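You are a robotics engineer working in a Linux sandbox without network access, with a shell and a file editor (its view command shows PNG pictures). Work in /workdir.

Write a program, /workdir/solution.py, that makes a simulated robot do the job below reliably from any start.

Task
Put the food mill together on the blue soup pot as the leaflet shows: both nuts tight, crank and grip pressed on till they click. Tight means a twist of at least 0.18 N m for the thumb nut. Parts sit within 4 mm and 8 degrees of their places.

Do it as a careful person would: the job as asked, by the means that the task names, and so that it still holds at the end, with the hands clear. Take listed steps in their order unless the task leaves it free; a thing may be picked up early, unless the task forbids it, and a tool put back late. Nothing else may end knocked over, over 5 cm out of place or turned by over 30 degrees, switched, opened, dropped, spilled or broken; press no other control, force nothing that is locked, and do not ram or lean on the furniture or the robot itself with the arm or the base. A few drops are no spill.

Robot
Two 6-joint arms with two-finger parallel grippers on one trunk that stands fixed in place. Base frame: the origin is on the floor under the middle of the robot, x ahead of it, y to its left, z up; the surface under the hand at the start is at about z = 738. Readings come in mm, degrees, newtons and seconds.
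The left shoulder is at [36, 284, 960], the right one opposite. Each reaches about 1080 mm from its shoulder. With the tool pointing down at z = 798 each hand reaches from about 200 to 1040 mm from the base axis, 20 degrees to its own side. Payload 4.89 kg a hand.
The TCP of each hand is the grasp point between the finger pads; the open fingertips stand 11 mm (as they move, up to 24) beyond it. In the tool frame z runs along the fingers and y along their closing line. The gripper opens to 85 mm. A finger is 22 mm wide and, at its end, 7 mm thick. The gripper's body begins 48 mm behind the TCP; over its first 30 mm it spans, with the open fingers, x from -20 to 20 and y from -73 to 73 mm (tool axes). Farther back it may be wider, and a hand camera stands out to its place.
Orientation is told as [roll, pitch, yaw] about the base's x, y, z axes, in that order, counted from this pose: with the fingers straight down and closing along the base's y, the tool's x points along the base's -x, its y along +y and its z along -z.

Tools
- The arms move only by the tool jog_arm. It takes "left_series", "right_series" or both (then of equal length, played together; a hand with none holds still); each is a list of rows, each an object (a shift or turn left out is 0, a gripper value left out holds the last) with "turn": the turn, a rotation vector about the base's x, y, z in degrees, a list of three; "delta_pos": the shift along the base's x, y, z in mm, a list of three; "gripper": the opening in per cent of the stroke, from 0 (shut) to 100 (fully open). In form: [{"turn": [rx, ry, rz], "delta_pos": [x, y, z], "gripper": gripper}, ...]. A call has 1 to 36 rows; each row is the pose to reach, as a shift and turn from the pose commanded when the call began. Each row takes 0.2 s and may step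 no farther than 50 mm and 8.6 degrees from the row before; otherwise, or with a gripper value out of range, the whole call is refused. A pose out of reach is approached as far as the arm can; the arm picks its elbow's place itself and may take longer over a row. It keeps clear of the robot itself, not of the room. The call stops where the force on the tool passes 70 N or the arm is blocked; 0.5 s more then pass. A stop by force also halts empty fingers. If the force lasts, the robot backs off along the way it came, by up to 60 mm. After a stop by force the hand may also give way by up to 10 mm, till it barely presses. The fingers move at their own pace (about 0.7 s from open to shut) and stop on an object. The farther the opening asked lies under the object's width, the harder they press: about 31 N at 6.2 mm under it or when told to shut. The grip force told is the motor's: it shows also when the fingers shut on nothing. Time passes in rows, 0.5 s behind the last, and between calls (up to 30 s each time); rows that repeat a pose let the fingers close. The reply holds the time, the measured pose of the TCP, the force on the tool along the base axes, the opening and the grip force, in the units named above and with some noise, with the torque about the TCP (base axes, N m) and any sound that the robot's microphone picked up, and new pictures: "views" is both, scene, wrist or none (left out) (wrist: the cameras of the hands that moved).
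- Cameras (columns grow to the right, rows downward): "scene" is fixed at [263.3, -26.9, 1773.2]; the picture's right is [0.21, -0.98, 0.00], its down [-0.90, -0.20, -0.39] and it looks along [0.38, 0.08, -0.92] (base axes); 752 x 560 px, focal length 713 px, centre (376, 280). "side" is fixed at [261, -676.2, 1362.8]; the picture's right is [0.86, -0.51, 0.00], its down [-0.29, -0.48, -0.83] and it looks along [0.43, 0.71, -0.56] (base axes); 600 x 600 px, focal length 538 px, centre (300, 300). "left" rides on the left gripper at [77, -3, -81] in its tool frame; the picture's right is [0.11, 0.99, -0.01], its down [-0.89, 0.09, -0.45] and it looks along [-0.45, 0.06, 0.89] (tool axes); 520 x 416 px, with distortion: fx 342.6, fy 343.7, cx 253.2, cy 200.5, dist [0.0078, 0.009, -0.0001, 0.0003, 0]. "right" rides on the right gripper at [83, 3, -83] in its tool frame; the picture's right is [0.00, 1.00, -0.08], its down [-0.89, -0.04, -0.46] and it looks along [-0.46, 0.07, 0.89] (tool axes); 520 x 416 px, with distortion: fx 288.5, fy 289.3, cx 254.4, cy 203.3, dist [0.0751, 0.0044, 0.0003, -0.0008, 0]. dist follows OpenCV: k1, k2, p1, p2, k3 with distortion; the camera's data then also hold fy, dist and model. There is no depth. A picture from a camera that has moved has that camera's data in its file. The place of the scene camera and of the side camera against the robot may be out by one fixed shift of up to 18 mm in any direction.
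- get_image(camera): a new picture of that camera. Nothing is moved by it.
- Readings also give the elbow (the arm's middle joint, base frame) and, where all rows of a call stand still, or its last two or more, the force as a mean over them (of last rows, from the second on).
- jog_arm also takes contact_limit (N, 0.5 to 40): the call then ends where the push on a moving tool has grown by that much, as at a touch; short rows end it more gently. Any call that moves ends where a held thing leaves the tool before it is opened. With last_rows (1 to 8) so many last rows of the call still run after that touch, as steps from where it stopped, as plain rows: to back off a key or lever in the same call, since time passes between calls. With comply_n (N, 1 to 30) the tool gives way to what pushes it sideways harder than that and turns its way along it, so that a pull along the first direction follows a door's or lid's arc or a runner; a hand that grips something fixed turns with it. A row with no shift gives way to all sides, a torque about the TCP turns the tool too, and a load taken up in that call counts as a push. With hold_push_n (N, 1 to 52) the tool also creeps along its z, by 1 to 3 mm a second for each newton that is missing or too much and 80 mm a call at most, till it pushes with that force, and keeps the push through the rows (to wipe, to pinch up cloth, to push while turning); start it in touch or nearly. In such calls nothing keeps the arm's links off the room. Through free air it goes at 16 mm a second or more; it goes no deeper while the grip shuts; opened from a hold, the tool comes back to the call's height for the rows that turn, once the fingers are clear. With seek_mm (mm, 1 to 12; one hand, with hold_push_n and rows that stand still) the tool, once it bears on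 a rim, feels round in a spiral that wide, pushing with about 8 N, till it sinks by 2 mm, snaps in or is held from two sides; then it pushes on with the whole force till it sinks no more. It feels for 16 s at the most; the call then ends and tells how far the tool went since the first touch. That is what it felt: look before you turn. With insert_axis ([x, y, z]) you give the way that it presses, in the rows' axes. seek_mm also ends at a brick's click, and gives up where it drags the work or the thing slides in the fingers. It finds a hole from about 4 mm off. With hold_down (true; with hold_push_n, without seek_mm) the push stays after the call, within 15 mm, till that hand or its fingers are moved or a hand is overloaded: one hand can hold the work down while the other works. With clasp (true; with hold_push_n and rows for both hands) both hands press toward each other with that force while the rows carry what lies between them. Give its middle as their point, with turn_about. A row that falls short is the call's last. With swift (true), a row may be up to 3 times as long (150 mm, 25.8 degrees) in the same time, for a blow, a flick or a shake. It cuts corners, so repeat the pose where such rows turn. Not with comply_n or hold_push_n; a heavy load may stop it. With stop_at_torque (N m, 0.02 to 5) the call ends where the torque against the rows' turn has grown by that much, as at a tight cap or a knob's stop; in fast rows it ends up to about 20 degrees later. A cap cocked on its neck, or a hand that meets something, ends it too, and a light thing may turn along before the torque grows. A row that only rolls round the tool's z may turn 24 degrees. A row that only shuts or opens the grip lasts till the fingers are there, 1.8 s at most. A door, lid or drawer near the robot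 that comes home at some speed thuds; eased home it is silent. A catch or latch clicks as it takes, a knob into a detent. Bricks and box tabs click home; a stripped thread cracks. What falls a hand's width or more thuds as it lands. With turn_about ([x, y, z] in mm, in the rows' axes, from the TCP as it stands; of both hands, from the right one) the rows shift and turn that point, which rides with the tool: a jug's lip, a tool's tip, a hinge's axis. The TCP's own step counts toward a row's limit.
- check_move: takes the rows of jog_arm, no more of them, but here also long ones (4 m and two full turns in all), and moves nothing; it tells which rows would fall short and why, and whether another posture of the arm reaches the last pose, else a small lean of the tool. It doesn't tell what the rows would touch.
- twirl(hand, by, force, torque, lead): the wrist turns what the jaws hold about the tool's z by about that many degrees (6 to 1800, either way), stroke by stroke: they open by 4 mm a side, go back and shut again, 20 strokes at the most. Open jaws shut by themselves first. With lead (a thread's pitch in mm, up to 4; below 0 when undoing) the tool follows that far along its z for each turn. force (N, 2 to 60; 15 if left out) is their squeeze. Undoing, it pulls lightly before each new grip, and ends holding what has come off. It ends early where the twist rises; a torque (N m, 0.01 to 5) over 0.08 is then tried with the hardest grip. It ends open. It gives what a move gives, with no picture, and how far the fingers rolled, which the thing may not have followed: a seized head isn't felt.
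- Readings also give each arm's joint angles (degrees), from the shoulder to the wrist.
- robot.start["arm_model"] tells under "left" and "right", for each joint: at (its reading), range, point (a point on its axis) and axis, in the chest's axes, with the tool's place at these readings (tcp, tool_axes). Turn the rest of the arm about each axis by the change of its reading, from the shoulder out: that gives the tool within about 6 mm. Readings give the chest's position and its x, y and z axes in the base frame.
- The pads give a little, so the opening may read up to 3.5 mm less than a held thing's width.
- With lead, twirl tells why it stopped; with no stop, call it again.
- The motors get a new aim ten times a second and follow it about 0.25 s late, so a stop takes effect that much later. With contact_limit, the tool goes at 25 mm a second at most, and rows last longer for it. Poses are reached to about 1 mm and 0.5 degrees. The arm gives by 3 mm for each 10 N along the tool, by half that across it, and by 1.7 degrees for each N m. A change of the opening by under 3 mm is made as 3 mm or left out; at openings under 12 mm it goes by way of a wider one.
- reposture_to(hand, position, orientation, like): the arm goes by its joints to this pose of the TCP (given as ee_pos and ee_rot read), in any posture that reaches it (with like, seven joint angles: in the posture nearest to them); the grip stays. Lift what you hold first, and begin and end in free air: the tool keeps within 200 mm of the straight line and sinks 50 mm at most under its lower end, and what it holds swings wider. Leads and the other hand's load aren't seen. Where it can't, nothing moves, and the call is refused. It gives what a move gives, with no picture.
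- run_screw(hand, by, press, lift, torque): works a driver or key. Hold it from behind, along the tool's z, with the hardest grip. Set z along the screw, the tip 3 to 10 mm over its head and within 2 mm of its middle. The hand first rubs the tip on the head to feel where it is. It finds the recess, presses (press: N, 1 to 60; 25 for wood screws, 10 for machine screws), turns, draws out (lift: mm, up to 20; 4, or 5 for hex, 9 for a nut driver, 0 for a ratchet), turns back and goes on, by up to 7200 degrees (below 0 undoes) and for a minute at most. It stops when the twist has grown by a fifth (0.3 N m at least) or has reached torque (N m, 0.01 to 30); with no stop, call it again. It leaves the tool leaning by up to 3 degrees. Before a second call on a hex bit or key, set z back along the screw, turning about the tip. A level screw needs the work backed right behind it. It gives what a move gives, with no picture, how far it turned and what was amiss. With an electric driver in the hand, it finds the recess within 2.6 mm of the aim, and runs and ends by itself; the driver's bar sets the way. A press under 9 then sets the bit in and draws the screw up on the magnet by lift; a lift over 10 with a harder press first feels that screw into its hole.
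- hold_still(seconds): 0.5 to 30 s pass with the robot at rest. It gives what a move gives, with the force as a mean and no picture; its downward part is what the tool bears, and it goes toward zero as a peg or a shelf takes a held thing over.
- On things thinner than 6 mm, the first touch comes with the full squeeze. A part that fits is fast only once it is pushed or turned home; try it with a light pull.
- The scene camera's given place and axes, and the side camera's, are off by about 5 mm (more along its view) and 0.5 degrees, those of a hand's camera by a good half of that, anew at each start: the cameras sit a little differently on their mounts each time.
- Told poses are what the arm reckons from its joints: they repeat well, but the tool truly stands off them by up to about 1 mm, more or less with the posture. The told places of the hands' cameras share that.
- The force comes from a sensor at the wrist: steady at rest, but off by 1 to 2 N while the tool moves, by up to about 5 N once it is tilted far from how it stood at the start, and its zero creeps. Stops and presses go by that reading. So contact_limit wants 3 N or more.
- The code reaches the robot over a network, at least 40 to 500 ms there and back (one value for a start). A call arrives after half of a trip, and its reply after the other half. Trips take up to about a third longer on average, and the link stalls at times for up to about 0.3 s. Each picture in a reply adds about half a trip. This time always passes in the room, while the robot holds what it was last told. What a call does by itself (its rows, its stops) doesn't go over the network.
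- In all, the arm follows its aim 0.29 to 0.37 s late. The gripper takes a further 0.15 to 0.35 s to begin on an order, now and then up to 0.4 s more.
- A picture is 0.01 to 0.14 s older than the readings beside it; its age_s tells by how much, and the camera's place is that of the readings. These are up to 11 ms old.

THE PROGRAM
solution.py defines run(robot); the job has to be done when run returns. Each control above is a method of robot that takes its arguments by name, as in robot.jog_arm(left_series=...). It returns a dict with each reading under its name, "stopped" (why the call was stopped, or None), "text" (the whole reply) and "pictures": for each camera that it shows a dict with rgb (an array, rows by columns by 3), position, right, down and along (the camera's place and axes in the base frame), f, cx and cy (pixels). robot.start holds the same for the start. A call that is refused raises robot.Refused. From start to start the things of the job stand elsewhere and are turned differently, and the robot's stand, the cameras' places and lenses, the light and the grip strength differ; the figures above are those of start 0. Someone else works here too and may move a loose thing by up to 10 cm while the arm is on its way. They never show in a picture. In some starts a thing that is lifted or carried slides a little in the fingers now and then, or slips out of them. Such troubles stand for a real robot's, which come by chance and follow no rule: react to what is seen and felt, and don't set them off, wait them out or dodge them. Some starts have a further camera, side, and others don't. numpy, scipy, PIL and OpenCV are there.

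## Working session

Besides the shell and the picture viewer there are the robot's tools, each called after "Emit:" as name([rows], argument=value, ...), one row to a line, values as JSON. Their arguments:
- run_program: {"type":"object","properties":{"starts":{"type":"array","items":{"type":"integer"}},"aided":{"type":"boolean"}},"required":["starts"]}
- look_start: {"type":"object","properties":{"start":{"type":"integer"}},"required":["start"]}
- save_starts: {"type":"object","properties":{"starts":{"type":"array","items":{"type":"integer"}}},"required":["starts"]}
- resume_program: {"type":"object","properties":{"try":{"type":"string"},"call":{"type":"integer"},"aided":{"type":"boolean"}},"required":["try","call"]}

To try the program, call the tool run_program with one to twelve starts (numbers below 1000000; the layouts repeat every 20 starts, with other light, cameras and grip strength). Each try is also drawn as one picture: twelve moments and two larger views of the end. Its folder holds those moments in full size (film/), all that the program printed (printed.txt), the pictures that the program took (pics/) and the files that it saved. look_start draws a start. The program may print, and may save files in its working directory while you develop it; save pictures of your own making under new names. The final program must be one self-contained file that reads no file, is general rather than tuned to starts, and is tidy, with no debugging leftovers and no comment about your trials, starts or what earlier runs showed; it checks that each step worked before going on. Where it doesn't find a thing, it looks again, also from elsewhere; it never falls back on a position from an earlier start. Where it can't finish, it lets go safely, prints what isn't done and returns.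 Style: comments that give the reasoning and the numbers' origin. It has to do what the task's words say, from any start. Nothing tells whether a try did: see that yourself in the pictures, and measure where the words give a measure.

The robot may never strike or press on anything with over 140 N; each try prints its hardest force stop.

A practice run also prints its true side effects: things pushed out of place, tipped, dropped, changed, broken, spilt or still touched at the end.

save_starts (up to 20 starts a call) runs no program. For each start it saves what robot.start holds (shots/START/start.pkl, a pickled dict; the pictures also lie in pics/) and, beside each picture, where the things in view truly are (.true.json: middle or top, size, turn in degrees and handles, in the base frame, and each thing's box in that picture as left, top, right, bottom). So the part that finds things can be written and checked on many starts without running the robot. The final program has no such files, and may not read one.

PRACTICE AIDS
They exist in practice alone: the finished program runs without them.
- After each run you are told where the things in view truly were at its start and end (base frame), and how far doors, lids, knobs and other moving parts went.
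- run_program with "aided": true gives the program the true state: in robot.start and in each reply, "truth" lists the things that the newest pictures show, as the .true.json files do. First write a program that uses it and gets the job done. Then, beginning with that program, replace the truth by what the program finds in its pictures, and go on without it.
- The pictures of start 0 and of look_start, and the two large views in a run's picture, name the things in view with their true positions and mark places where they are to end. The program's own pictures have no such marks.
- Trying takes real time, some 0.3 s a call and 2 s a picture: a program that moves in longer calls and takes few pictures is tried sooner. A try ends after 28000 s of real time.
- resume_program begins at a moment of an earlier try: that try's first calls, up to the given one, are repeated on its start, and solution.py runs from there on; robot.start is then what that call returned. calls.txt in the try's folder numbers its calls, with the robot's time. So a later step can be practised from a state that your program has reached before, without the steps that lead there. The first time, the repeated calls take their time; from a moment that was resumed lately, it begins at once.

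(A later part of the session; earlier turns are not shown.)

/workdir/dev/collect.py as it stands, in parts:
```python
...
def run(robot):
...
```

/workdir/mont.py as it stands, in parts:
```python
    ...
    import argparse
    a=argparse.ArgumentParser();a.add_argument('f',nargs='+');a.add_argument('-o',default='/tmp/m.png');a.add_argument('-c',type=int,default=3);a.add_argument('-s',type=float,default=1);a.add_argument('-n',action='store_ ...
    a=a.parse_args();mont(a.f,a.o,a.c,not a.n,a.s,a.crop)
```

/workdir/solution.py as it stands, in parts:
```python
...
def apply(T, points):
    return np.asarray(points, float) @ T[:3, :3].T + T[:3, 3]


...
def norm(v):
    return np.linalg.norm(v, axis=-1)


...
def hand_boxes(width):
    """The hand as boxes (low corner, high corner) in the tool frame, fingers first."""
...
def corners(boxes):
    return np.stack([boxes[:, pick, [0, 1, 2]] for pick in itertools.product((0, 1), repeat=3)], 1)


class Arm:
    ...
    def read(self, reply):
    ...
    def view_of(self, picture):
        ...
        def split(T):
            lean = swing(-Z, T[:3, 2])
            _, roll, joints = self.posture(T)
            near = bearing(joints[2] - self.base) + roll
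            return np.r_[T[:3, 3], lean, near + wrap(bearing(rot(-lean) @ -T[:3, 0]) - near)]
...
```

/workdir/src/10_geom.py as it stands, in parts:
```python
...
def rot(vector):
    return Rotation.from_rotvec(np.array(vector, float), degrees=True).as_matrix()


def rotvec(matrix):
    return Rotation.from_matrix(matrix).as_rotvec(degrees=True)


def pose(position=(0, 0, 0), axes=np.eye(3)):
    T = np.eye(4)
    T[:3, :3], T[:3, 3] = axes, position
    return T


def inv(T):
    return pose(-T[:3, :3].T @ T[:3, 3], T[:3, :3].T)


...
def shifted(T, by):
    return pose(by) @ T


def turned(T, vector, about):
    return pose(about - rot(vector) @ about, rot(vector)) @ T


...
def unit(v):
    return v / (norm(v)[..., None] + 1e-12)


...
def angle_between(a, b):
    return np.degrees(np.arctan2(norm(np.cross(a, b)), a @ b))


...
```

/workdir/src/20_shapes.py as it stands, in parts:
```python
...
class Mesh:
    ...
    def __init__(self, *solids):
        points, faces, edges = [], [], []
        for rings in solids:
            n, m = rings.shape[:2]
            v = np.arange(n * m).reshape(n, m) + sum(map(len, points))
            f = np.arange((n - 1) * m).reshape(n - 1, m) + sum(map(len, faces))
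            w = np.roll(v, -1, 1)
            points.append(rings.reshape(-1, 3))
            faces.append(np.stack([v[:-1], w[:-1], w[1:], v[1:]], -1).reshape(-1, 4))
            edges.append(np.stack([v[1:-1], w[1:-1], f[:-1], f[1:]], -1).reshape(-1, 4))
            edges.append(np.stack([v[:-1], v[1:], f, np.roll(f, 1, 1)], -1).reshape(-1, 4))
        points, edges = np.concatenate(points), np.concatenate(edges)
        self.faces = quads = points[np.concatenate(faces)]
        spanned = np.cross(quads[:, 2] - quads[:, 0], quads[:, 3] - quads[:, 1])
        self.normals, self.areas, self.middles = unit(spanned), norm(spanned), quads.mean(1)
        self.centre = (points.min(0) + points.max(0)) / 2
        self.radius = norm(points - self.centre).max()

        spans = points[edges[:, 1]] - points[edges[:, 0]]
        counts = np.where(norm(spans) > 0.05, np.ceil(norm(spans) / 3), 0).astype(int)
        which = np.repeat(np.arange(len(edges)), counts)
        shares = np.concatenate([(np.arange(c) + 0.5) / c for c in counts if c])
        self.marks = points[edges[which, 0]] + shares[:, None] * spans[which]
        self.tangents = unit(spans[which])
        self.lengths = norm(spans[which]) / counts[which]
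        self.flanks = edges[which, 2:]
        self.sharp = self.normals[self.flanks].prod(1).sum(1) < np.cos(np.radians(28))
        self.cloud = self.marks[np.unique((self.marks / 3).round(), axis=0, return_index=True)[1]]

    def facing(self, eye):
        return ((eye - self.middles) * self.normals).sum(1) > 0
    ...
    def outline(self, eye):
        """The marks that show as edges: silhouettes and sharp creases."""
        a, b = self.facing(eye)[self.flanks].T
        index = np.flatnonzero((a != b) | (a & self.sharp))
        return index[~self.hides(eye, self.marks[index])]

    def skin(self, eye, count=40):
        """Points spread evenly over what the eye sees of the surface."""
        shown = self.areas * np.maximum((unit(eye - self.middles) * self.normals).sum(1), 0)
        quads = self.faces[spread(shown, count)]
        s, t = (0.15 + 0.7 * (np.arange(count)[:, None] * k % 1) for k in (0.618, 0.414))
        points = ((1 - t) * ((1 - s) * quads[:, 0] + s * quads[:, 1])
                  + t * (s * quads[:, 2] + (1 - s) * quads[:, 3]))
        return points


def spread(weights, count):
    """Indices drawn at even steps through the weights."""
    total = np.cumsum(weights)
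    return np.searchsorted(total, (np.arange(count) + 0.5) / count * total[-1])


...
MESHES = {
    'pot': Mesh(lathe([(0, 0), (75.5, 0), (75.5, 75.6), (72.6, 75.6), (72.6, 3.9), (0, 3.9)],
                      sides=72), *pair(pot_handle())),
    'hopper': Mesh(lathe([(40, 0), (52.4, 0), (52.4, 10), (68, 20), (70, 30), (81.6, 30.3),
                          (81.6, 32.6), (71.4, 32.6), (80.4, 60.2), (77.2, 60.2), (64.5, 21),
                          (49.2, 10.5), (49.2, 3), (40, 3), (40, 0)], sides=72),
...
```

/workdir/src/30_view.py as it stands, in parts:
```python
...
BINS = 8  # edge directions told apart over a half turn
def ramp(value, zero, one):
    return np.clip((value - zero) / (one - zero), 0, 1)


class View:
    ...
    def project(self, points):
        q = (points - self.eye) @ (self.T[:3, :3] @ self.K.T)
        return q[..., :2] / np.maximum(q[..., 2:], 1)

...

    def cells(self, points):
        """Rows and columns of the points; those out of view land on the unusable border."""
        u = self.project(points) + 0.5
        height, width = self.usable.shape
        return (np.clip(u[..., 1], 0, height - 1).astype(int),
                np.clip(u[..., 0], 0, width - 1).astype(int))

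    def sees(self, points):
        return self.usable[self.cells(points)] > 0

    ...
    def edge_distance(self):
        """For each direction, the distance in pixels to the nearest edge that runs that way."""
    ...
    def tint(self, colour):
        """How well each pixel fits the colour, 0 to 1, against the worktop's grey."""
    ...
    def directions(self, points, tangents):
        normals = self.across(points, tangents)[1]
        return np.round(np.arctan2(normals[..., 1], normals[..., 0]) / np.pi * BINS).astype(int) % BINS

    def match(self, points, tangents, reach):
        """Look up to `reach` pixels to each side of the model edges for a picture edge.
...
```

Emit:
run_program(starts=[1,2,3,5,6,7,9,13,14,16,18,19], aided=true)

```text
start 1: the program ran to its end; ended at 146 s after 84 calls; force stops 0; side effects: none; picture: runs/010_start1/film.png
truly, at the start (base frame, mm): blue soup pot middle [805.0, 35.0, 786.0], turned -153.0 degrees; mill hopper middle [863.0, 388.0, 796.0], turned 110.0 degrees; sieve disc middle [947.0, -153.0, 767.0], turned 151.0 degrees; mill paddle middle [1054.0, -338.0, 791.0], turned 44.0 degrees; mill spring middle [713.0, 381.0, 771.0], turned -103.0 degrees; bridge bar middle [835.0, -324.0, 762.0], turned 91.0 degrees; thumb nut middle [917.0, -385.0, 755.0], turned -150.0 degrees; thumb nut middle [757.0, -377.0, 755.0], turned 70.0 degrees; mill crank middle [797.0, -169.0, 769.0], turned -42.0 degrees; red crank grip middle [783.0, 229.0, 770.0], turned -23.0 degrees; cherry board middle [878.0, -210.0, 752.0], turned -91.0 degrees; beech board middle [857.0, 274.0, 752.0], turned -81.0 degrees
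truly, at the end (base frame, mm): blue soup pot middle [805.0, 35.0, 786.0], turned -153.0 degrees; mill hopper middle [854.0, 440.0, 791.0], turned 131.0 degrees; sieve disc middle [947.0, -153.0, 767.0], turned 151.0 degrees; mill paddle middle [1054.0, -338.0, 791.0], turned 44.0 degrees; mill spring middle [713.0, 380.0, 771.0], turned -103.0 degrees; bridge bar middle [835.0, -324.0, 762.0], turned 91.0 degrees; thumb nut middle [917.0, -385.0, 755.0], turned -150.0 degrees; thumb nut middle [757.0, -377.0, 755.0], turned 70.0 degrees; mill crank middle [797.0, -169.0, 769.0], turned -42.0 degrees; red crank grip middle [783.0, 229.0, 770.0], turned -23.0 degrees

start 2: the program ran to its end; ended at 147 s after 84 calls; force stops 0; side effects: none; picture: runs/010_start2/film.png
truly, at the start (base frame, mm): blue soup pot middle [687.0, 89.0, 788.0], turned -167.0 degrees; mill hopper middle [673.0, 458.0, 799.0], turned 35.0 degrees; sieve disc middle [711.0, -64.0, 769.0], turned -137.0 degrees; mill paddle middle [792.0, -234.0, 803.0], turned -176.0 degrees; mill spring middle [505.0, 342.0, 773.0], turned 115.0 degrees; bridge bar middle [614.0, -150.0, 764.0], turned -83.0 degrees; thumb nut middle [517.0, -84.0, 766.0], turned 41.0 degrees; thumb nut middle [497.0, -136.0, 766.0], turned 98.0 degrees; mill crank middle [529.0, -326.0, 762.0], turned 155.0 degrees; red crank grip middle [762.0, 281.0, 772.0], turned 164.0 degrees; beech board middle [637.0, 366.0, 754.0], turned -81.0 degrees; cherry board middle [644.0, -143.0, 754.0], turned -86.0 degrees; food mill leaflet middle [921.0, 96.0, 873.0], turned -89.0 degrees
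truly, at the end (base frame, mm): blue soup pot middle [687.0, 89.0, 788.0], turned -167.0 degrees; mill hopper middle [673.0, 458.0, 799.0], turned 35.0 degrees; sieve disc middle [711.0, -64.0, 769.0], turned -137.0 degrees; mill paddle middle [792.0, -234.0, 803.0], turned -176.0 degrees; mill spring middle [505.0, 342.0, 773.0], turned 115.0 degrees; bridge bar middle [614.0, -150.0, 764.0], turned -83.0 degrees; thumb nut middle [517.0, -84.0, 766.0], turned 41.0 degrees; thumb nut middle [497.0, -136.0, 766.0], turned 98.0 degrees; mill crank middle [529.0, -326.0, 762.0], turned 155.0 degrees; red crank grip middle [762.0, 281.0, 772.0], turned 164.0 degrees; beech board middle [637.0, 366.0, 754.0], turned -81.0 degrees; cherry board middle [644.0, -143.0, 754.0], turned -86.0 degrees

start 3: the program ran to its end; ended at 141 s after 84 calls; force stops 0; side effects: none; picture: runs/010_start3/film.png
truly, at the start (base frame, mm): blue soup pot middle [791.0, 25.0, 779.0], turned -106.0 degrees; mill hopper middle [837.0, 358.0, 789.0], turned 163.0 degrees; sieve disc middle [834.0, -174.0, 762.0], turned 15.0 degrees; mill paddle middle [896.0, -372.0, 789.0], turned -117.0 degrees; mill spring middle [652.0, 374.0, 765.0], turned 70.0 degrees; bridge bar middle [718.0, -241.0, 757.0], turned -81.0 degrees; thumb nut middle [657.0, -379.0, 750.0], turned 79.0 degrees; thumb nut middle [672.0, -337.0, 760.0], turned -153.0 degrees; mill crank middle [631.0, -187.0, 764.0], turned -60.0 degrees; red crank grip middle [630.0, 239.0, 765.0], turned -152.0 degrees; cherry board middle [748.0, -220.0, 748.0], turned -88.0 degrees; beech board middle [772.0, 303.0, 748.0], turned -102.0 degrees
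truly, at the end (base frame, mm): blue soup pot middle [791.0, 25.0, 779.0], turned -106.0 degrees; mill hopper middle [837.0, 358.0, 789.0], turned 163.0 degrees; sieve disc middle [834.0, -174.0, 762.0], turned 15.0 degrees; mill paddle middle [896.0, -372.0, 789.0], turned -117.0 degrees; mill spring middle [652.0, 374.0, 765.0], turned 70.0 degrees; bridge bar middle [718.0, -241.0, 757.0], turned -81.0 degrees; thumb nut middle [657.0, -379.0, 750.0], turned 79.0 degrees; thumb nut middle [651.0, -268.0, 760.0], turned -164.0 degrees; mill crank middle [631.0, -187.0, 764.0], turned -60.0 degrees; red crank grip middle [630.0, 239.0, 765.0], turned -152.0 degrees

start 5: the program ran to its end; ended at 157 s after 84 calls; force stops 0; side effects: none; picture: runs/010_start5/film.png
truly, at the start (base frame, mm): blue soup pot middle [547.0, 139.0, 770.0], turned -99.0 degrees; mill hopper middle [605.0, 430.0, 780.0], turned -109.0 degrees; sieve disc middle [666.0, -22.0, 753.0], turned -53.0 degrees; mill paddle middle [749.0, -174.0, 784.0], turned -33.0 degrees; mill spring middle [469.0, 314.0, 756.0], turned -26.0 degrees; bridge bar middle [502.0, -265.0, 746.0], turned -87.0 degrees; thumb nut middle [492.0, -37.0, 750.0], turned 4.0 degrees; thumb nut middle [548.0, -269.0, 740.0], turned 94.0 degrees; mill crank middle [633.0, -283.0, 745.0], turned -177.0 degrees; red crank grip middle [479.0, 365.0, 755.0], turned -81.0 degrees; cherry board middle [618.0, -110.0, 738.0], turned -81.0 degrees; beech board middle [593.0, 385.0, 738.0], turned -88.0 degrees; food mill leaflet middle [897.0, 125.0, 857.0], turned -88.0 degrees
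truly, at the end (base frame, mm): blue soup pot middle [547.0, 139.0, 770.0], turned -99.0 degrees; mill hopper middle [605.0, 430.0, 780.0], turned -109.0 degrees; sieve disc middle [666.0, -22.0, 753.0], turned -53.0 degrees; mill paddle middle [749.0, -174.0, 784.0], turned -33.0 degrees; mill spring middle [469.0, 314.0, 756.0], turned -26.0 degrees; bridge bar middle [502.0, -265.0, 746.0], turned -87.0 degrees; thumb nut middle [492.0, -37.0, 750.0], turned 4.0 degrees; thumb nut middle [548.0, -269.0, 740.0], turned 94.0 degrees; mill crank middle [633.0, -283.0, 745.0], turned -177.0 degrees; red crank grip middle [479.0, 365.0, 755.0], turned -81.0 degrees; beech board middle [593.0, 385.0, 738.0], turned -88.0 degrees; cherry board middle [618.0, -110.0, 738.0], turned -81.0 degrees

start 6: the program ran to its end; ended at 172 s after 84 calls; force stops 0; side effects: none; picture: runs/010_start6/film.png
truly, at the start (base frame, mm): blue soup pot middle [612.0, 69.0, 770.0], turned -178.0 degrees; mill hopper middle [794.0, -165.0, 782.0], turned 177.0 degrees; sieve disc middle [808.0, 378.0, 754.0], turned -106.0 degrees; mill paddle middle [595.0, 491.0, 786.0], turned 106.0 degrees; mill spring middle [594.0, -148.0, 757.0], turned 174.0 degrees; bridge bar middle [709.0, 478.0, 748.0], turned -129.0 degrees; thumb nut middle [694.0, 347.0, 751.0], turned 39.0 degrees; thumb nut middle [686.0, -331.0, 751.0], turned -3.0 degrees; mill crank middle [611.0, -272.0, 756.0], turned 15.0 degrees; red crank grip middle [513.0, 355.0, 746.0], turned -65.0 degrees; cherry board middle [693.0, 374.0, 738.0], turned 89.0 degrees; beech board middle [718.0, -228.0, 738.0], turned -103.0 degrees; food mill leaflet middle [976.0, 148.0, 856.0],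 turned -84.0 degrees
truly, at the end (base frame, mm): blue soup pot middle [612.0, 69.0, 770.0], turned -178.0 degrees; mill hopper middle [794.0, -165.0, 782.0], turned 177.0 degrees; sieve disc middle [808.0, 378.0, 754.0], turned -106.0 degrees; mill paddle middle [595.0, 491.0, 786.0], turned 106.0 degrees; mill spring middle [594.0, -148.0, 757.0], turned 174.0 degrees; bridge bar middle [709.0, 478.0, 748.0], turned -129.0 degrees; thumb nut middle [694.0, 347.0, 751.0], turned 39.0 degrees; thumb nut middle [757.0, -326.0, 751.0], turned -10.0 degrees; mill crank middle [611.0, -272.0, 756.0], turned 15.0 degrees; red crank grip middle [513.0, 355.0, 746.0], turned -65.0 degrees; cherry board middle [693.0, 374.0, 738.0], turned 89.0 degrees

start 7: the program ran to its end; ended at 150 s after 84 calls; force stops 0; side effects: none; picture: runs/010_start7/film.png
truly, at the start (base frame, mm): blue soup pot middle [699.0, 32.0, 781.0], turned -17.0 degrees; mill hopper middle [777.0, 315.0, 792.0], turned -83.0 degrees; sieve disc middle [783.0, -225.0, 763.0], turned 87.0 degrees; mill paddle middle [787.0, -378.0, 796.0], turned -45.0 degrees; mill spring middle [659.0, 409.0, 766.0], turned 118.0 degrees; bridge bar middle [686.0, -248.0, 757.0], turned -54.0 degrees; thumb nut middle [568.0, -202.0, 760.0], turned -4.0 degrees; thumb nut middle [544.0, -391.0, 750.0], turned -118.0 degrees; mill crank middle [604.0, -324.0, 765.0], turned -168.0 degrees; red crank grip middle [633.0, 274.0, 766.0], turned 162.0 degrees; beech board middle [758.0, 291.0, 747.0], turned -95.0 degrees; cherry board middle [706.0, -264.0, 747.0], turned -96.0 degrees
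truly, at the end (base frame, mm): blue soup pot middle [699.0, 32.0, 781.0], turned -17.0 degrees; mill hopper middle [780.0, 315.0, 792.0], turned -83.0 degrees; sieve disc middle [783.0, -225.0, 763.0], turned 87.0 degrees; mill paddle middle [787.0, -378.0, 796.0], turned -45.0 degrees; mill spring middle [659.0, 409.0, 766.0], turned 118.0 degrees; bridge bar middle [686.0, -248.0, 757.0], turned -54.0 degrees; thumb nut middle [568.0, -202.0, 760.0], turned -4.0 degrees; thumb nut middle [544.0, -391.0, 750.0], turned -118.0 degrees; mill crank middle [604.0, -324.0, 765.0], turned -168.0 degrees; red crank grip middle [634.0, 280.0, 766.0], turned 95.0 degrees; cherry board middle [706.0, -264.0, 747.0], turned -96.0 degrees

start 9: the program ran to its end; ended at 170 s after 84 calls; force stops 0; side effects: none; picture: runs/010_start9/film.png
truly, at the start (base frame, mm): blue soup pot middle [674.0, -8.0, 776.0], turned 14.0 degrees; mill hopper middle [752.0, 278.0, 787.0], turned 136.0 degrees; sieve disc middle [713.0, -192.0, 758.0], turned -89.0 degrees; mill paddle middle [790.0, -346.0, 791.0], turned -14.0 degrees; mill spring middle [580.0, 323.0, 761.0], turned -76.0 degrees; bridge bar middle [611.0, -248.0, 753.0], turned -68.0 degrees; thumb nut middle [575.0, -301.0, 755.0], turned -55.0 degrees; thumb nut middle [552.0, -358.0, 755.0], turned 94.0 degrees; mill crank middle [532.0, -171.0, 760.0], turned -68.0 degrees; red crank grip middle [559.0, 200.0, 761.0], turned -133.0 degrees; beech board middle [721.0, 269.0, 743.0], turned -99.0 degrees; cherry board middle [646.0, -238.0, 743.0], turned -87.0 degrees
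truly, at the end (base frame, mm): blue soup pot middle [674.0, -8.0, 776.0], turned 14.0 degrees; mill hopper middle [752.0, 278.0, 787.0], turned 136.0 degrees; sieve disc middle [713.0, -192.0, 758.0], turned -89.0 degrees; mill paddle middle [790.0, -346.0, 791.0], turned -14.0 degrees; mill spring middle [580.0, 323.0, 761.0], turned -76.0 degrees; bridge bar middle [611.0, -248.0, 753.0], turned -68.0 degrees; thumb nut middle [575.0, -301.0, 755.0], turned -55.0 degrees; thumb nut middle [552.0, -358.0, 755.0], turned 94.0 degrees; mill crank middle [532.0, -171.0, 760.0], turned -68.0 degrees; red crank grip middle [559.0, 200.0, 761.0], turned -133.0 degrees; cherry board middle [646.0, -238.0, 743.0], turned -87.0 degrees

start 13: the program ran to its end; ended at 155 s after 82 calls; force stops 0; side effects: none; picture: runs/010_start13/film.png
truly, at the start (base frame, mm): blue soup pot middle [643.0, -82.0, 781.0], turned 147.0 degrees; mill hopper middle [808.0, 274.0, 792.0], turned -2.0 degrees; sieve disc middle [819.0, -258.0, 764.0], turned -150.0 degrees; mill paddle middle [885.0, -445.0, 791.0], turned -165.0 degrees; mill spring middle [656.0, 310.0, 767.0], turned 61.0 degrees; bridge bar middle [709.0, -346.0, 758.0], turned 68.0 degrees; thumb nut middle [582.0, -346.0, 761.0], turned -136.0 degrees; thumb nut middle [672.0, -325.0, 761.0], turned -76.0 degrees; mill crank middle [581.0, -255.0, 763.0], turned -131.0 degrees; red crank grip middle [621.0, 211.0, 766.0], turned 106.0 degrees; cherry board middle [722.0, -332.0, 749.0], turned -102.0 degrees; beech board middle [760.0, 237.0, 749.0], turned -92.0 degrees
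truly, at the end (base frame, mm): blue soup pot middle [643.0, -82.0, 781.0], turned 147.0 degrees; mill hopper middle [823.0, 271.0, 792.0], turned -2.0 degrees; sieve disc middle [819.0, -258.0, 764.0], turned -150.0 degrees; mill paddle middle [885.0, -445.0, 791.0], turned -165.0 degrees; mill spring middle [656.0, 310.0, 767.0], turned 61.0 degrees; bridge bar middle [709.0, -346.0, 758.0], turned 68.0 degrees; thumb nut middle [582.0, -346.0, 761.0], turned -136.0 degrees; thumb nut middle [672.0, -325.0, 761.0], turned -76.0 degrees; mill crank middle [581.0, -255.0, 763.0], turned -131.0 degrees; red crank grip middle [621.0, 211.0, 766.0], turned 106.0 degrees

start 14: the program ran to its end; ended at 157 s after 84 calls; force stops 0; side effects: none; picture: runs/010_start14/film.png
truly, at the start (base frame, mm): blue soup pot middle [734.0, 105.0, 774.0], turned -80.0 degrees; mill hopper middle [723.0, 402.0, 785.0], turned -160.0 degrees; sieve disc middle [609.0, -240.0, 758.0], turned -111.0 degrees; mill paddle middle [854.0, -286.0, 785.0], turned -55.0 degrees; mill spring middle [584.0, 463.0, 761.0], turned -35.0 degrees; bridge bar middle [719.0, -150.0, 753.0], turned 140.0 degrees; thumb nut middle [613.0, -93.0, 755.0], turned 4.0 degrees; thumb nut middle [765.0, -314.0, 745.0], turned -152.0 degrees; mill crank middle [781.0, -91.0, 760.0], turned -29.0 degrees; red crank grip middle [582.0, 324.0, 761.0], turned 58.0 degrees; beech board middle [715.0, 389.0, 743.0], turned -95.0 degrees; cherry board middle [752.0, -140.0, 743.0], turned -90.0 degrees
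truly, at the end (base frame, mm): blue soup pot middle [734.0, 105.0, 774.0], turned -80.0 degrees; mill hopper middle [727.0, 403.0, 785.0], turned -161.0 degrees; sieve disc middle [609.0, -240.0, 758.0], turned -111.0 degrees; mill paddle middle [854.0, -286.0, 785.0], turned -55.0 degrees; mill spring middle [584.0, 463.0, 761.0], turned -35.0 degrees; bridge bar middle [719.0, -150.0, 753.0], turned 140.0 degrees; thumb nut middle [613.0, -93.0, 755.0], turned 4.0 degrees; thumb nut middle [765.0, -314.0, 745.0], turned -152.0 degrees; mill crank middle [781.0, -91.0, 760.0], turned -29.0 degrees; red crank grip middle [579.0, 327.0, 760.0], turned 124.0 degrees

start 16: the program ran to its end; ended at 144 s after 82 calls; force stops 0; side effects: none; picture: runs/010_start16/film.png
truly, at the start (base frame, mm): blue soup pot middle [707.0, -12.0, 770.0], turned -111.0 degrees; mill hopper middle [782.0, 342.0, 781.0], turned -108.0 degrees; sieve disc middle [777.0, -185.0, 755.0], turned 90.0 degrees; mill paddle middle [692.0, -418.0, 775.0], turned -1.0 degrees; mill spring middle [634.0, 379.0, 758.0], turned 28.0 degrees; bridge bar middle [791.0, -412.0, 746.0], turned 88.0 degrees; thumb nut middle [705.0, -171.0, 752.0], turned -164.0 degrees; thumb nut middle [576.0, -171.0, 752.0], turned 15.0 degrees; mill crank middle [603.0, -369.0, 757.0], turned 121.0 degrees; red crank grip middle [608.0, 269.0, 757.0], turned 86.0 degrees; cherry board middle [711.0, -251.0, 740.0], turned -90.0 degrees; beech board middle [752.0, 306.0, 740.0], turned -115.0 degrees
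truly, at the end (base frame, mm): blue soup pot middle [707.0, 55.0, 770.0], turned -110.0 degrees; mill hopper middle [782.0, 342.0, 781.0], turned -108.0 degrees; sieve disc middle [777.0, -185.0, 755.0], turned 90.0 degrees; mill paddle middle [692.0, -418.0, 775.0], turned -1.0 degrees; mill spring middle [634.0, 379.0, 758.0], turned 28.0 degrees; bridge bar middle [791.0, -412.0, 746.0], turned 88.0 degrees; thumb nut middle [705.0, -171.0, 752.0], turned -164.0 degrees; thumb nut middle [576.0, -171.0, 752.0], turned 15.0 degrees; mill crank middle [603.0, -369.0, 757.0], turned 121.0 degrees; red crank grip middle [608.0, 269.0, 757.0], turned 86.0 degrees

start 18: the program ran to its end; ended at 139 s after 82 calls; force stops 0; side effects: none; picture: runs/010_start18/film.png
truly, at the start (base frame, mm): blue soup pot middle [683.0, -100.0, 776.0], turned 9.0 degrees; mill hopper middle [675.0, 189.0, 787.0], turned 120.0 degrees; sieve disc middle [618.0, -256.0, 759.0], turned 2.0 degrees; mill paddle middle [783.0, -479.0, 785.0], turned -4.0 degrees; mill spring middle [654.0, 312.0, 762.0], turned 41.0 degrees; bridge bar middle [494.0, -342.0, 753.0], turned 151.0 degrees; thumb nut middle [702.0, -363.0, 756.0], turned 111.0 degrees; thumb nut middle [564.0, -486.0, 746.0], turned 74.0 degrees; mill crank middle [501.0, -486.0, 751.0], turned -78.0 degrees; red crank grip middle [519.0, 196.0, 762.0], turned -46.0 degrees; cherry board middle [634.0, -324.0, 744.0], turned -96.0 degrees; beech board middle [643.0, 199.0, 744.0], turned -90.0 degrees
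truly, at the end (base frame, mm): blue soup pot middle [712.0, -45.0, 776.0], turned 8.0 degrees; mill hopper middle [684.0, 161.0, 787.0], turned 131.0 degrees; sieve disc middle [618.0, -256.0, 759.0], turned 2.0 degrees; mill paddle middle [783.0, -479.0, 785.0], turned -4.0 degrees; mill spring middle [654.0, 312.0, 762.0], turned 41.0 degrees; bridge bar middle [494.0, -342.0, 753.0], turned 151.0 degrees; thumb nut middle [702.0, -363.0, 756.0], turned 111.0 degrees; thumb nut middle [564.0, -486.0, 746.0], turned 74.0 degrees; mill crank middle [501.0, -486.0, 751.0], turned -78.0 degrees; red crank grip middle [519.0, 196.0, 762.0], turned -43.0 degrees; cherry board middle [634.0, -324.0, 744.0], turned -96.0 degrees; beech board middle [643.0, 199.0, 744.0], turned -90.0 degrees

start 19: the program ran to its end; ended at 158 s after 84 calls; force stops 0; side effects: none; picture: runs/010_start19/film.png
truly, at the start (base frame, mm): blue soup pot middle [805.0, 43.0, 772.0], turned -4.0 degrees; mill hopper middle [789.0, 282.0, 783.0], turned -58.0 degrees; sieve disc middle [853.0, -133.0, 756.0], turned 116.0 degrees; mill paddle middle [884.0, -369.0, 782.0], turned -40.0 degrees; mill spring middle [601.0, 228.0, 759.0], turned -4.0 degrees; bridge bar middle [631.0, -264.0, 750.0], turned 127.0 degrees; thumb nut middle [877.0, -248.0, 753.0], turned -121.0 degrees; thumb nut middle [631.0, -366.0, 753.0], turned 144.0 degrees; mill crank middle [699.0, -151.0, 758.0], turned 160.0 degrees; red crank grip middle [610.0, 345.0, 758.0], turned -106.0 degrees; cherry board middle [760.0, -228.0, 741.0], turned -81.0 degrees; beech board middle [732.0, 298.0, 741.0], turned -76.0 degrees
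truly, at the end (base frame, mm): blue soup pot middle [805.0, 43.0, 772.0], turned -4.0 degrees; mill hopper middle [789.0, 282.0, 783.0], turned -58.0 degrees; sieve disc middle [853.0, -133.0, 756.0], turned 116.0 degrees; mill paddle middle [884.0, -369.0, 782.0], turned -40.0 degrees; mill spring middle [601.0, 228.0, 759.0], turned -4.0 degrees; bridge bar middle [631.0, -264.0, 750.0], turned 127.0 degrees; thumb nut middle [877.0, -248.0, 753.0], turned -121.0 degrees; thumb nut middle [631.0, -366.0, 753.0], turned 144.0 degrees; mill crank middle [699.0, -151.0, 758.0], turned 160.0 degrees; red crank grip middle [610.0, 345.0, 758.0], turned -106.0 degrees
```

```bash
cd /workdir && cat > build.py <<'E'
import glob,sys
def source(): return ''.join(open(f).read() for f in sorted(glob.glob('/workdir/src/*.py')))
if __name__=='__main__':
    s=source()
    for f in sys.argv[1:]: s+=open(f).read()
    open('/workdir/solution.py','w').write(s); print(len(s.splitlines()),'lines')
E
cat > dev/lib.py <<'E'
import glob,pickle,sys,time,os
for _f in sorted(glob.glob('/workdir/src/*.py')): exec(compile(open(_f).read(),_f,'exec'))
np.set_printoptions(precision=2,suppress=True,linewidth=180)
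CEN=dict(pot=(0,0,38),hopper=(0,-31,39),disc=(0,0,10.5),paddle=(0,0,43),spring=(0,0,13.5),bar=(0,0,5),nut=(0,0,7.5),crank=(27,0,12.5),grip=(0,0,20))
SETS={int(p.split('start')[1].split('/')[0]):p for p in sorted(glob.glob('/workdir/runs/009_*/log.pkl')+glob.glob('/workdir/runs/010_*/log.pkl'))}
class Fake:
    def __init__(s,start): s.start=start
def load(n):
    d=pickle.load(open(SETS[n],'rb')); r=Fake(d['start']); arms={s:Arm(r,s) for s in('left','right')}; views=[]
    for e in d['log']:
        A=arms[e['side']]; A.T=e['tool']; A.width=e['width']; v=A.view_of(e['pic']); v.tag=e['tag']; v.truth=e['truth']; views.append(v)
    return d,arms,views
def kind(t): return t['name'].split()[-1]
E
cat > /tmp/a.py <<'E'
exec(open('/workdir/dev/lib.py').read())
for n in (1,3,6,7,13,14,16,18):
    d,arms,views=load(n); last={}
    if n==1: print(d['truth'][1]); print([t for t in d['truth'] if kind(t)=='grip'])
    for i,v in enumerate(views):
        for t in v.truth:
            k=kind(t); c=np.array(t['centre'])
            if k in('nut','board','leaflet'): continue
            if k in last and norm(c-last[k])>1.5:
                m=1e9
                for a,b in zip(views[i-2:i],views[i-1:i+1]):
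                    if a.arm is b.arm:
                        for T in (a.tool,b.tool): m=min(m,norm((apply(T,corners(hand_boxes(85)).reshape(-1,3))-last[k])).min())
                print(n,'view',i,v.tag,v.arm.side,k,'moved',c-last[k],'nearest hand corner',round(m))
            last[k]=c
E
python3 /tmp/a.py
```

```text
{'name': 'mill hopper', 'centre': [863.0, 388.0, 796.0], 'size': [212.0, 229.0, 79.0], 'yaw': 110.0, 'tilt': 0, 'foot_top_z': [757.0, 836.0]}
[{'name': 'red crank grip', 'centre': [783.0, 229.0, 770.0], 'size': [28.0, 28.0, 40.0], 'yaw': -23.0, 'tilt': 81, 'foot_top_z': [749.0, 791.0]}]
1 view 13 spring left hopper moved [-11.  48.   7.] nearest hand corner 96
1 view 14 spring left hopper moved [  2.   4. -12.] nearest hand corner 80
7 view 15 grip left grip moved [1. 3. 0.] nearest hand corner 50
7 view 16 grip left hopper moved [ 2.  0. -1.] nearest hand corner 84
7 view 16 grip left grip moved [0. 3. 0.] nearest hand corner 51
13 view 13 spring left hopper moved [ 0. -4. 11.] nearest hand corner 105
13 view 14 grip left hopper moved [ 15.   1. -11.] nearest hand corner 100
14 view 15 grip left hopper moved [0. 1. 3.] nearest hand corner 97
14 view 16 grip left hopper moved [ 4.  0. -3.] nearest hand corner 95
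14 view 16 grip left grip moved [-2.  2. -1.] nearest hand corner 49
16 view 27 disc right pot moved [ 0. 67.  0.] nearest hand corner 100
18 view 13 spring left hopper moved [ 9.  6. 11.] nearest hand corner 51
18 view 14 grip left hopper moved [  0. -34. -11.] nearest hand corner 54
18 view 27 disc right pot moved [29. 55.  0.] nearest hand corner 123
```

```bash
cd /workdir
python3 - <<'E'
s=open('/workdir/src/20_shapes.py').read()
a=s.index("    def skin(self, eye"); b=s.index("def spread(")
s=s[:a]+'''    def skin(self, eye, count=24):
        """Points spread evenly over what the eye sees of the surface."""
        shown = self.areas * np.maximum((unit(eye - self.middles) * self.normals).sum(1), 0)
        quads = self.faces[spread(shown, count)]
        s, t = (0.15 + 0.7 * (np.arange(count)[:, None] * k % 1) for k in (0.618, 0.414))
        return ((1 - t) * ((1 - s) * quads[:, 0] + s * quads[:, 1])
                + t * (s * quads[:, 2] + (1 - s) * quads[:, 3]))

    def sketch(self, eye):
        """A few outline marks, their tangents and skin points; shared by eyes within some 5 degrees."""
        cell = 1.3 ** round(np.log(0.14 * norm(eye - self.centre)) / np.log(1.3))
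        key = tuple(((eye - self.centre) / cell).round() * cell + self.centre)
        if key not in self.sketches:
            eye = np.array(key)
            index = self.outline(eye)
            seen = self.lengths[index] * norm(np.cross(self.tangents[index], unit(eye - self.centre)))
            index = index[spread(seen, 8 * int(5 + self.radius / 10))]
            self.sketches[key] = self.marks[index], self.tangents[index], self.skin(eye)
        return self.sketches[key]


'''+s[b:]
s=s.replace("return_index=True)[1]]\n","return_index=True)[1]]\n        self.sketches = {}\n")
open('/workdir/src/20_shapes.py','w').write(s)
E
cat > src/40_parts.py <<'E'


# --------------------------------------------------------------------------
# Finding and measuring parts: a coarse search with sketches of their
# outlines, then a least-squares fit of the whole outline in several views.
# --------------------------------------------------------------------------

COLOURS = {'pot': 'grey', 'hopper': 'grey', 'disc': 'speckled', 'paddle': 'grey', 'spring': 'speckled',
           'bar': 'black', 'nut': 'brass', 'crank': 'grey', 'grip': 'red'}


class Part:
    def __init__(self, kind, T, scale):
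        self.kind, self.mesh, self.T, self.scale = kind, MESHES[kind], T, scale

    def posed(self, T):
        return Part(self.kind, T, self.scale)

    def at(self, points):
        return apply(self.T, np.multiply(points, self.scale))

    def local(self, points):
        return apply(inv(self.T), points) / self.scale

    @property
    def centre(self):
        return self.at(self.mesh.centre)

    @property
    def radius(self):
        return self.mesh.radius * self.scale

    @property
    def cloud(self):
        return self.at(self.mesh.cloud)

    @property
    def tilt(self):
        return angle_between(self.T[:3, 2], Z)

    def hides(self, eye, points):
        hidden = norm(np.cross(self.centre - eye, unit(points - eye))) < self.radius
        if hidden.any():
            hidden[hidden] = self.mesh.hides(self.local(eye), self.local(points[hidden]))
        return hidden

    def edges(self, view, others=()):
        """The outline as far as the view shows it: points, tangents, lengths, and its share of the whole."""
        index = self.mesh.outline(self.local(view.eye))
        points = self.at(self.mesh.marks[index])
        tangents = self.mesh.tangents[index] @ self.T[:3, :3].T
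        lengths = self.mesh.lengths[index] * norm(np.cross(tangents, unit(points - view.eye)))
        shown = view.sees(points)
        for other in others:
            shown &= ~other.hides(view.eye, points)
        return points[shown], tangents[shown], lengths[shown], lengths[shown].sum() / lengths.sum()

    def support(self, view, others=(), reach=2):
        """The share of the shown outline that has an edge under it, and the share that is shown."""
        points, tangents, lengths, shown = self.edges(view, others)
        if shown < 0.05:
            return 0.0, 0.0
        weights = view.match(points, tangents, reach)[2]
        return np.average(np.sqrt(weights), weights=lengths), shown

    def likeness(self, view, shifts, slack, every=1):
        """How much the view looks like the part moved by each shift, and how much of it would show."""
        marks, tangents, skin = (a[::every] for a in self.mesh.sketch(self.local(view.eye)))
        points = self.at(marks)
        ways = view.directions(points, tangents @ self.T[:3, :3].T)
        cells = view.cells(points, shifts)
        pixels = max(slack * view.K[0, 0] / norm(self.centre - view.eye), 1.6)
        along, athwart = (np.maximum(1 - np.float32(view.edge_distance[(w % BINS, *cells)]) ** 2 / pixels ** 2, 0)
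                          for w in (ways, ways + BINS // 2))
        shown = view.usable[cells]
        # Edges athwart the outline count against it: in clutter there are edges in every direction.
        shape = ((along - 0.4 * athwart) * shown).sum(1) / np.maximum(shown.sum(1), 0.7 * len(marks))
        cells = view.cells(self.at(skin), shifts)
        colour = (view.tint(COLOURS[self.kind])[cells] * view.usable[cells]).sum(1) / (view.usable[cells].sum(1) + 0.1)
        return shape * ramp(colour, -0.15, 0.7), shown.mean(1)


def fit(part, views, shift=10.0, turn=20.0, others=(), reaches=(5, 4, 3, 2, 2), calibrate=None):
    """Move the part till its outline lies on the edges in all views.

    `shift` and `turn` tell how far the pose given may be off, for each base axis.
    With an arm to `calibrate`, the kit's scale and that camera's seat are fitted too.
    """
    part, total = part.posed(part.T), np.zeros(13)
    free = np.r_[0.05, 2, 2, 3, 0.3, 0.3, 0.3] if calibrate else np.full(7, 1e-9)  # the task's own figures
    spans = np.r_[np.broadcast_to(shift, 3), np.broadcast_to(turn, 3), free]
    for reach in reaches:
        rows, offsets, weights = [np.zeros((0, 13))], [[]], [[]]
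        for view in views:
            points, tangents, lengths, shown = part.edges(view, others)
            if shown < 0.05:
                continue
            gains, offset, weight = view.match(points, tangents, reach)
            axes = view.T[:3, :3]
            rows.append(np.c_[gains, np.radians(np.cross(points - part.centre, gains)),
                              ((points - part.T[:3, 3]) * gains).sum(1),
                              -gains @ axes, np.radians(np.cross(gains, points - view.eye)) @ axes])
            offsets.append(offset)
            weights.append(weight * lengths / 3)  # a clear edge 3 mm long is good to about a pixel
        J, offsets, weights = (np.concatenate(a) for a in (rows, offsets, weights))
        J, step = J * spans, np.zeros(13)
        for leeway in np.array([0.7, 0.4, 0.25]) * reach:
            trust = weights / (1 + ((offsets - J @ step) / leeway) ** 2)
            step = np.linalg.solve(J.T * trust @ J + np.eye(13), J.T @ (trust * offsets) - total)
        total += step
        step = step * spans
        part.T = shifted(turned(part.T, step[3:6], part.centre), step[:3])
        if calibrate:
            part.scale *= 1 + step[6]
            change = pose(step[7:10], rot(step[10:]))
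            calibrate.mount_error = calibrate.mount_error @ change
            for view in views:
                view.T = view.T @ change
    return part
E
python3 - <<'E'
s=open('/workdir/src/30_view.py').read()
a=s.index("    def cells(self"); b=s.index("    def sees(")
s=s[:a]+'''    def cells(self, points, shifts=np.zeros(3)):
        """Rows and columns of the points under each shift; those out of view land on the unusable border."""
        M = self.T[:3, :3] @ self.K.T
        u, v, depth = (a + b[..., None] for a, b in zip(np.float32((points - self.eye) @ M).T,
                                                        np.float32(shifts @ M).T))
        depth = np.maximum(depth, 1)
        return tuple(np.clip(a / depth + 0.5, 0, size - 1).astype(int)
                     for a, size in zip((v, u), self.usable.shape))

'''+s[b:]
open('/workdir/src/30_view.py','w').write(s)
E
cat >> dev/lib.py <<'E'
def scale_of(truth): return [t for t in truth if kind(t)=='bar'][0]['size'][0]/212
def true_part(t,s):
    k=kind(t); R=rot(Z*t['yaw']); return Part(k,pose(np.array(t['centre'])-R@np.array(CEN[k])*s,R),s)
def draw(view,parts,zoom=2,crop=None,others=()):
    im=cv2.resize(view.rgb,None,fx=zoom,fy=zoom,interpolation=cv2.INTER_CUBIC)
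    for p in parts:
        pts,tg,L,sh=p.edges(view,[o for o in list(parts)+list(others) if o is not p])
        if not len(pts): continue
        w=view.match(pts,tg,2)[2]
        for u,k in zip(view.project(pts),w):
            x,y=np.int32(((u+.5)*zoom-.5).round()); im[max(y,0):y+1+(zoom>2),max(x,0):x+1+(zoom>2)]=(0,255,0) if k>0 else (255,0,255)
    if crop:
        c=(view.project(parts[0].centre)+.5)*zoom; im=cv2.getRectSubPix(im,(crop,crop),(float(round(c[0]))+.5,float(round(c[1]))+.5))
    return im[::-1,::-1]
def sheet(ims,cols,path='/tmp/m.png',labels=None):
    h=max(i.shape[0] for i in ims); w=max(i.shape[1] for i in ims); W=np.zeros((h*((len(ims)+cols-1)//cols),w*cols,3),np.uint8)
    for k,i in enumerate(ims):
        W[k//cols*h:k//cols*h+i.shape[0],k%cols*w:k%cols*w+i.shape[1]]=i
        if labels: cv2.putText(W,str(labels[k]),(k%cols*w+3,k//cols*h+13),0,.45,(255,255,0),1)
    cv2.imwrite(path,W[...,::-1])
E
cat > /tmp/a.py <<'E'
exec(open('/workdir/dev/lib.py').read())
for n in SETS:
    d,arms,views=load(n); s=scale_of(d['truth']); t=[t for t in d['truth'] if kind(t)=='pot'][0]
    for A in arms.values():
        vs=[v for v in views if v.arm is A and v.tag=='calib']; p0=true_part(t,s); t0=time.time()
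        p=fit(p0,vs,10,(.1,.1,10),calibrate=A,reaches=(8,6,4,3,2,2))
        print(n,A.side[0],'d',p.T[:3,3]-np.r_[t['centre'][:2],t['foot_top_z'][0]],'s %.3f %.4f'%(s,p.scale/s),'tilt %.2f'%p.tilt,A.mount_error[:3,3],rotvec(A.mount_error[:3,:3]),'sup %.2f'%min(p.support(v)[0] for v in vs),'rms',np.sqrt(np.mean([(fit(p,[v],(3,3,.01),.01,reaches=(2,2)).T[:3,3]-p.T[:3,3])**2 for v in vs],0))[:2],'%.1fs'%(time.time()-t0))
E
python3 /tmp/a.py
```

```text
0 l d [0.09 0.88 0.33] s 0.929 0.9944 tilt 0.12 [-1.01  0.43 -1.29] [-0.15  0.06 -0.07] sup 0.92 rms [0.2  0.13] 0.4s
0 r d [ 0.75 -0.15  1.99] s 0.929 0.9838 tilt 0.05 [-1.66  1.12 -1.92] [-0.02  0.08  0.16] sup 0.89 rms [0.2  0.25] 0.4s
11 l d [0.03 0.56 1.5 ] s 1.028 0.9878 tilt 0.09 [ 4.41  0.63 -4.59] [0.21 0.2  0.1 ] sup 0.92 rms [0.13 0.12] 0.3s
11 r d [-0.07  0.44  0.92] s 1.028 0.9935 tilt 0.14 [-0.11  0.88  1.47] [ 0.24 -0.04 -0.13] sup 0.88 rms [0.12 0.18] 0.3s
8 l d [-0.29 -0.13  1.17] s 0.948 0.9900 tilt 0.13 [-1.65  0.85 -8.41] [-0.05  0.35 -0.19] sup 0.90 rms [0.14 0.1 ] 0.4s
8 r d [1.05 0.79 1.55] s 0.948 0.9881 tilt 0.29 [ 0.04 -0.21 -1.03] [ 0.27  0.44 -0.12] sup 0.94 rms [0.15 0.13] 0.4s
1 l d [0.29 0.   1.35] s 1.009 0.9939 tilt 0.16 [-0.41  2.63 -0.99] [ 0.13 -0.09  0.45] sup 0.92 rms [0.16 0.1 ] 0.3s
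1 r d [ 0.32 -0.32  1.13] s 1.009 0.9923 tilt 0.19 [-1.12  0.13  3.84] [-0.02 -0.19 -0.04] sup 0.92 rms [0.13 0.1 ] 0.3s
13 l d [0.24 0.23 0.6 ] s 0.986 1.0048 tilt 0.12 [ 1.23 -0.81 -1.94] [0.25 0.39 0.07] sup 0.86 rms [0.08 0.15] 0.3s
13 r d [ 0.23 -0.33  0.52] s 0.986 1.0022 tilt 0.05 [ 1.36 -0.08 -1.34] [-0.18  0.2  -0.16] sup 0.89 rms [0.19 0.23] 0.3s
14 l d [0.27 0.21 0.7 ] s 0.958 0.9879 tilt 0.06 [0.5  2.18 0.72] [-0.05  0.4  -0.03] sup 0.85 rms [0.13 0.18] 0.3s
14 r d [0.21 0.05 0.89] s 0.958 0.9883 tilt 0.19 [ 1.99 -2.49  3.12] [ 0.04 -0.24  0.23] sup 0.91 rms [0.22 0.12] 0.4s
16 l d [0.09 0.44 0.93] s 0.934 1.0006 tilt 0.04 [ 2.12  3.73 -9.77] [0.18 0.04 0.12] sup 0.87 rms [0.11 0.12] 0.3s
16 r d [0.34 0.28 1.79] s 0.934 0.9859 tilt 0.02 [-0.58  0.06  1.56] [0.07 0.09 0.09] sup 0.93 rms [0.17 0.12] 0.3s
18 l d [ 0.77 -0.06  0.99] s 0.976 1.0003 tilt 0.05 [ 2.3  -0.93 -3.52] [ 0.14 -0.07 -0.3 ] sup 0.90 rms [0.13 0.18] 0.3s
18 r d [0.12 0.96 1.59] s 0.976 0.9952 tilt 0.18 [-1.07  5.45 -0.04] [-0.12  0.18  0.33] sup 0.94 rms [0.39 0.15] 0.3s
19 l d [0.33 0.83 1.61] s 0.962 0.9893 tilt 0.14 [1.33 1.33 3.77] [ 0.23 -0.07  0.02] sup 0.90 rms [0.22 0.13] 0.3s
19 r d [0.39 0.5  1.16] s 0.962 0.9916 tilt 0.23 [0.35 1.95 5.54] [ 0.2  -0.08  0.2 ] sup 0.90 rms [0.15 0.09] 0.3s
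2 l d [-0.9   0.46 -0.58] s 1.033 1.0049 tilt 0.19 [ 2.11 -0.65 -3.99] [-0.19  0.02  0.21] sup 0.89 rms [0.3  0.09] 0.3s
2 r d [-0.21  1.    0.41] s 1.033 0.9960 tilt 0.18 [-0.77  0.23 -1.29] [-0.09  0.21  0.08] sup 0.92 rms [0.09 0.09] 0.3s
3 l d [-0.01  0.16  1.08] s 0.948 0.9899 tilt 0.10 [ 3.47  1.07 -1.44] [-0.08 -0.13 -0.08] sup 0.88 rms [0.35 0.09] 0.3s
3 r d [-0.48  0.17  1.16] s 0.948 0.9874 tilt 0.10 [-0.16  2.08 -0.81] [ 0.27 -0.13 -0.06] sup 0.92 rms [0.12 0.15] 0.4s
5 l d [-0.9   0.44  0.51] s 0.972 0.9940 tilt 0.09 [ 0.74 -3.7  -7.98] [ 0.07  0.1  -0.09] sup 0.93 rms [0.2  0.09] 0.3s
5 r d [-0.62  0.76  0.71] s 0.972 0.9980 tilt 0.18 [ 1.49 -1.29  1.43] [-0.17  0.16 -0.06] sup 0.94 rms [0.15 0.18] 0.3s
6 l d [ 0.02 -0.24  1.03] s 0.995 0.9825 tilt 0.05 [0.24 0.03 1.8 ] [-0.07  0.24  0.07] sup 0.93 rms [0.07 0.07] 0.4s
6 r d [ 0.67 -0.19  0.9 ] s 0.995 0.9928 tilt 0.08 [-2.91 -0.08 -0.75] [-0.25  0.56  0.09] sup 0.90 rms [0.18 0.13] 0.4s
7 l d [1.66 1.15 1.4 ] s 1.014 0.9895 tilt 0.18 [3.43 2.2  4.17] [0.72 0.06 0.05] sup 0.94 rms [0.16 0.11] 0.3s
7 r d [0.91 0.62 1.15] s 1.014 0.9963 tilt 0.19 [ 0.51  1.97 -1.53] [-0.02 -0.14  0.31] sup 0.93 rms [0.2 0.1] 0.4s
9 l d [-0.77 -0.3  -0.01] s 1.009 0.9923 tilt 0.02 [-1.25  1.6   4.16] [ 0.16  0.18 -0.28] sup 0.89 rms [0.21 0.1 ] 0.3s
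9 r d [-0.55  0.26  0.04] s 1.009 0.9928 tilt 0.12 [-1.09 -0.78  1.19] [-0.01 -0.06  0.04] sup 0.91 rms [0.18 0.06] 0.3s
```

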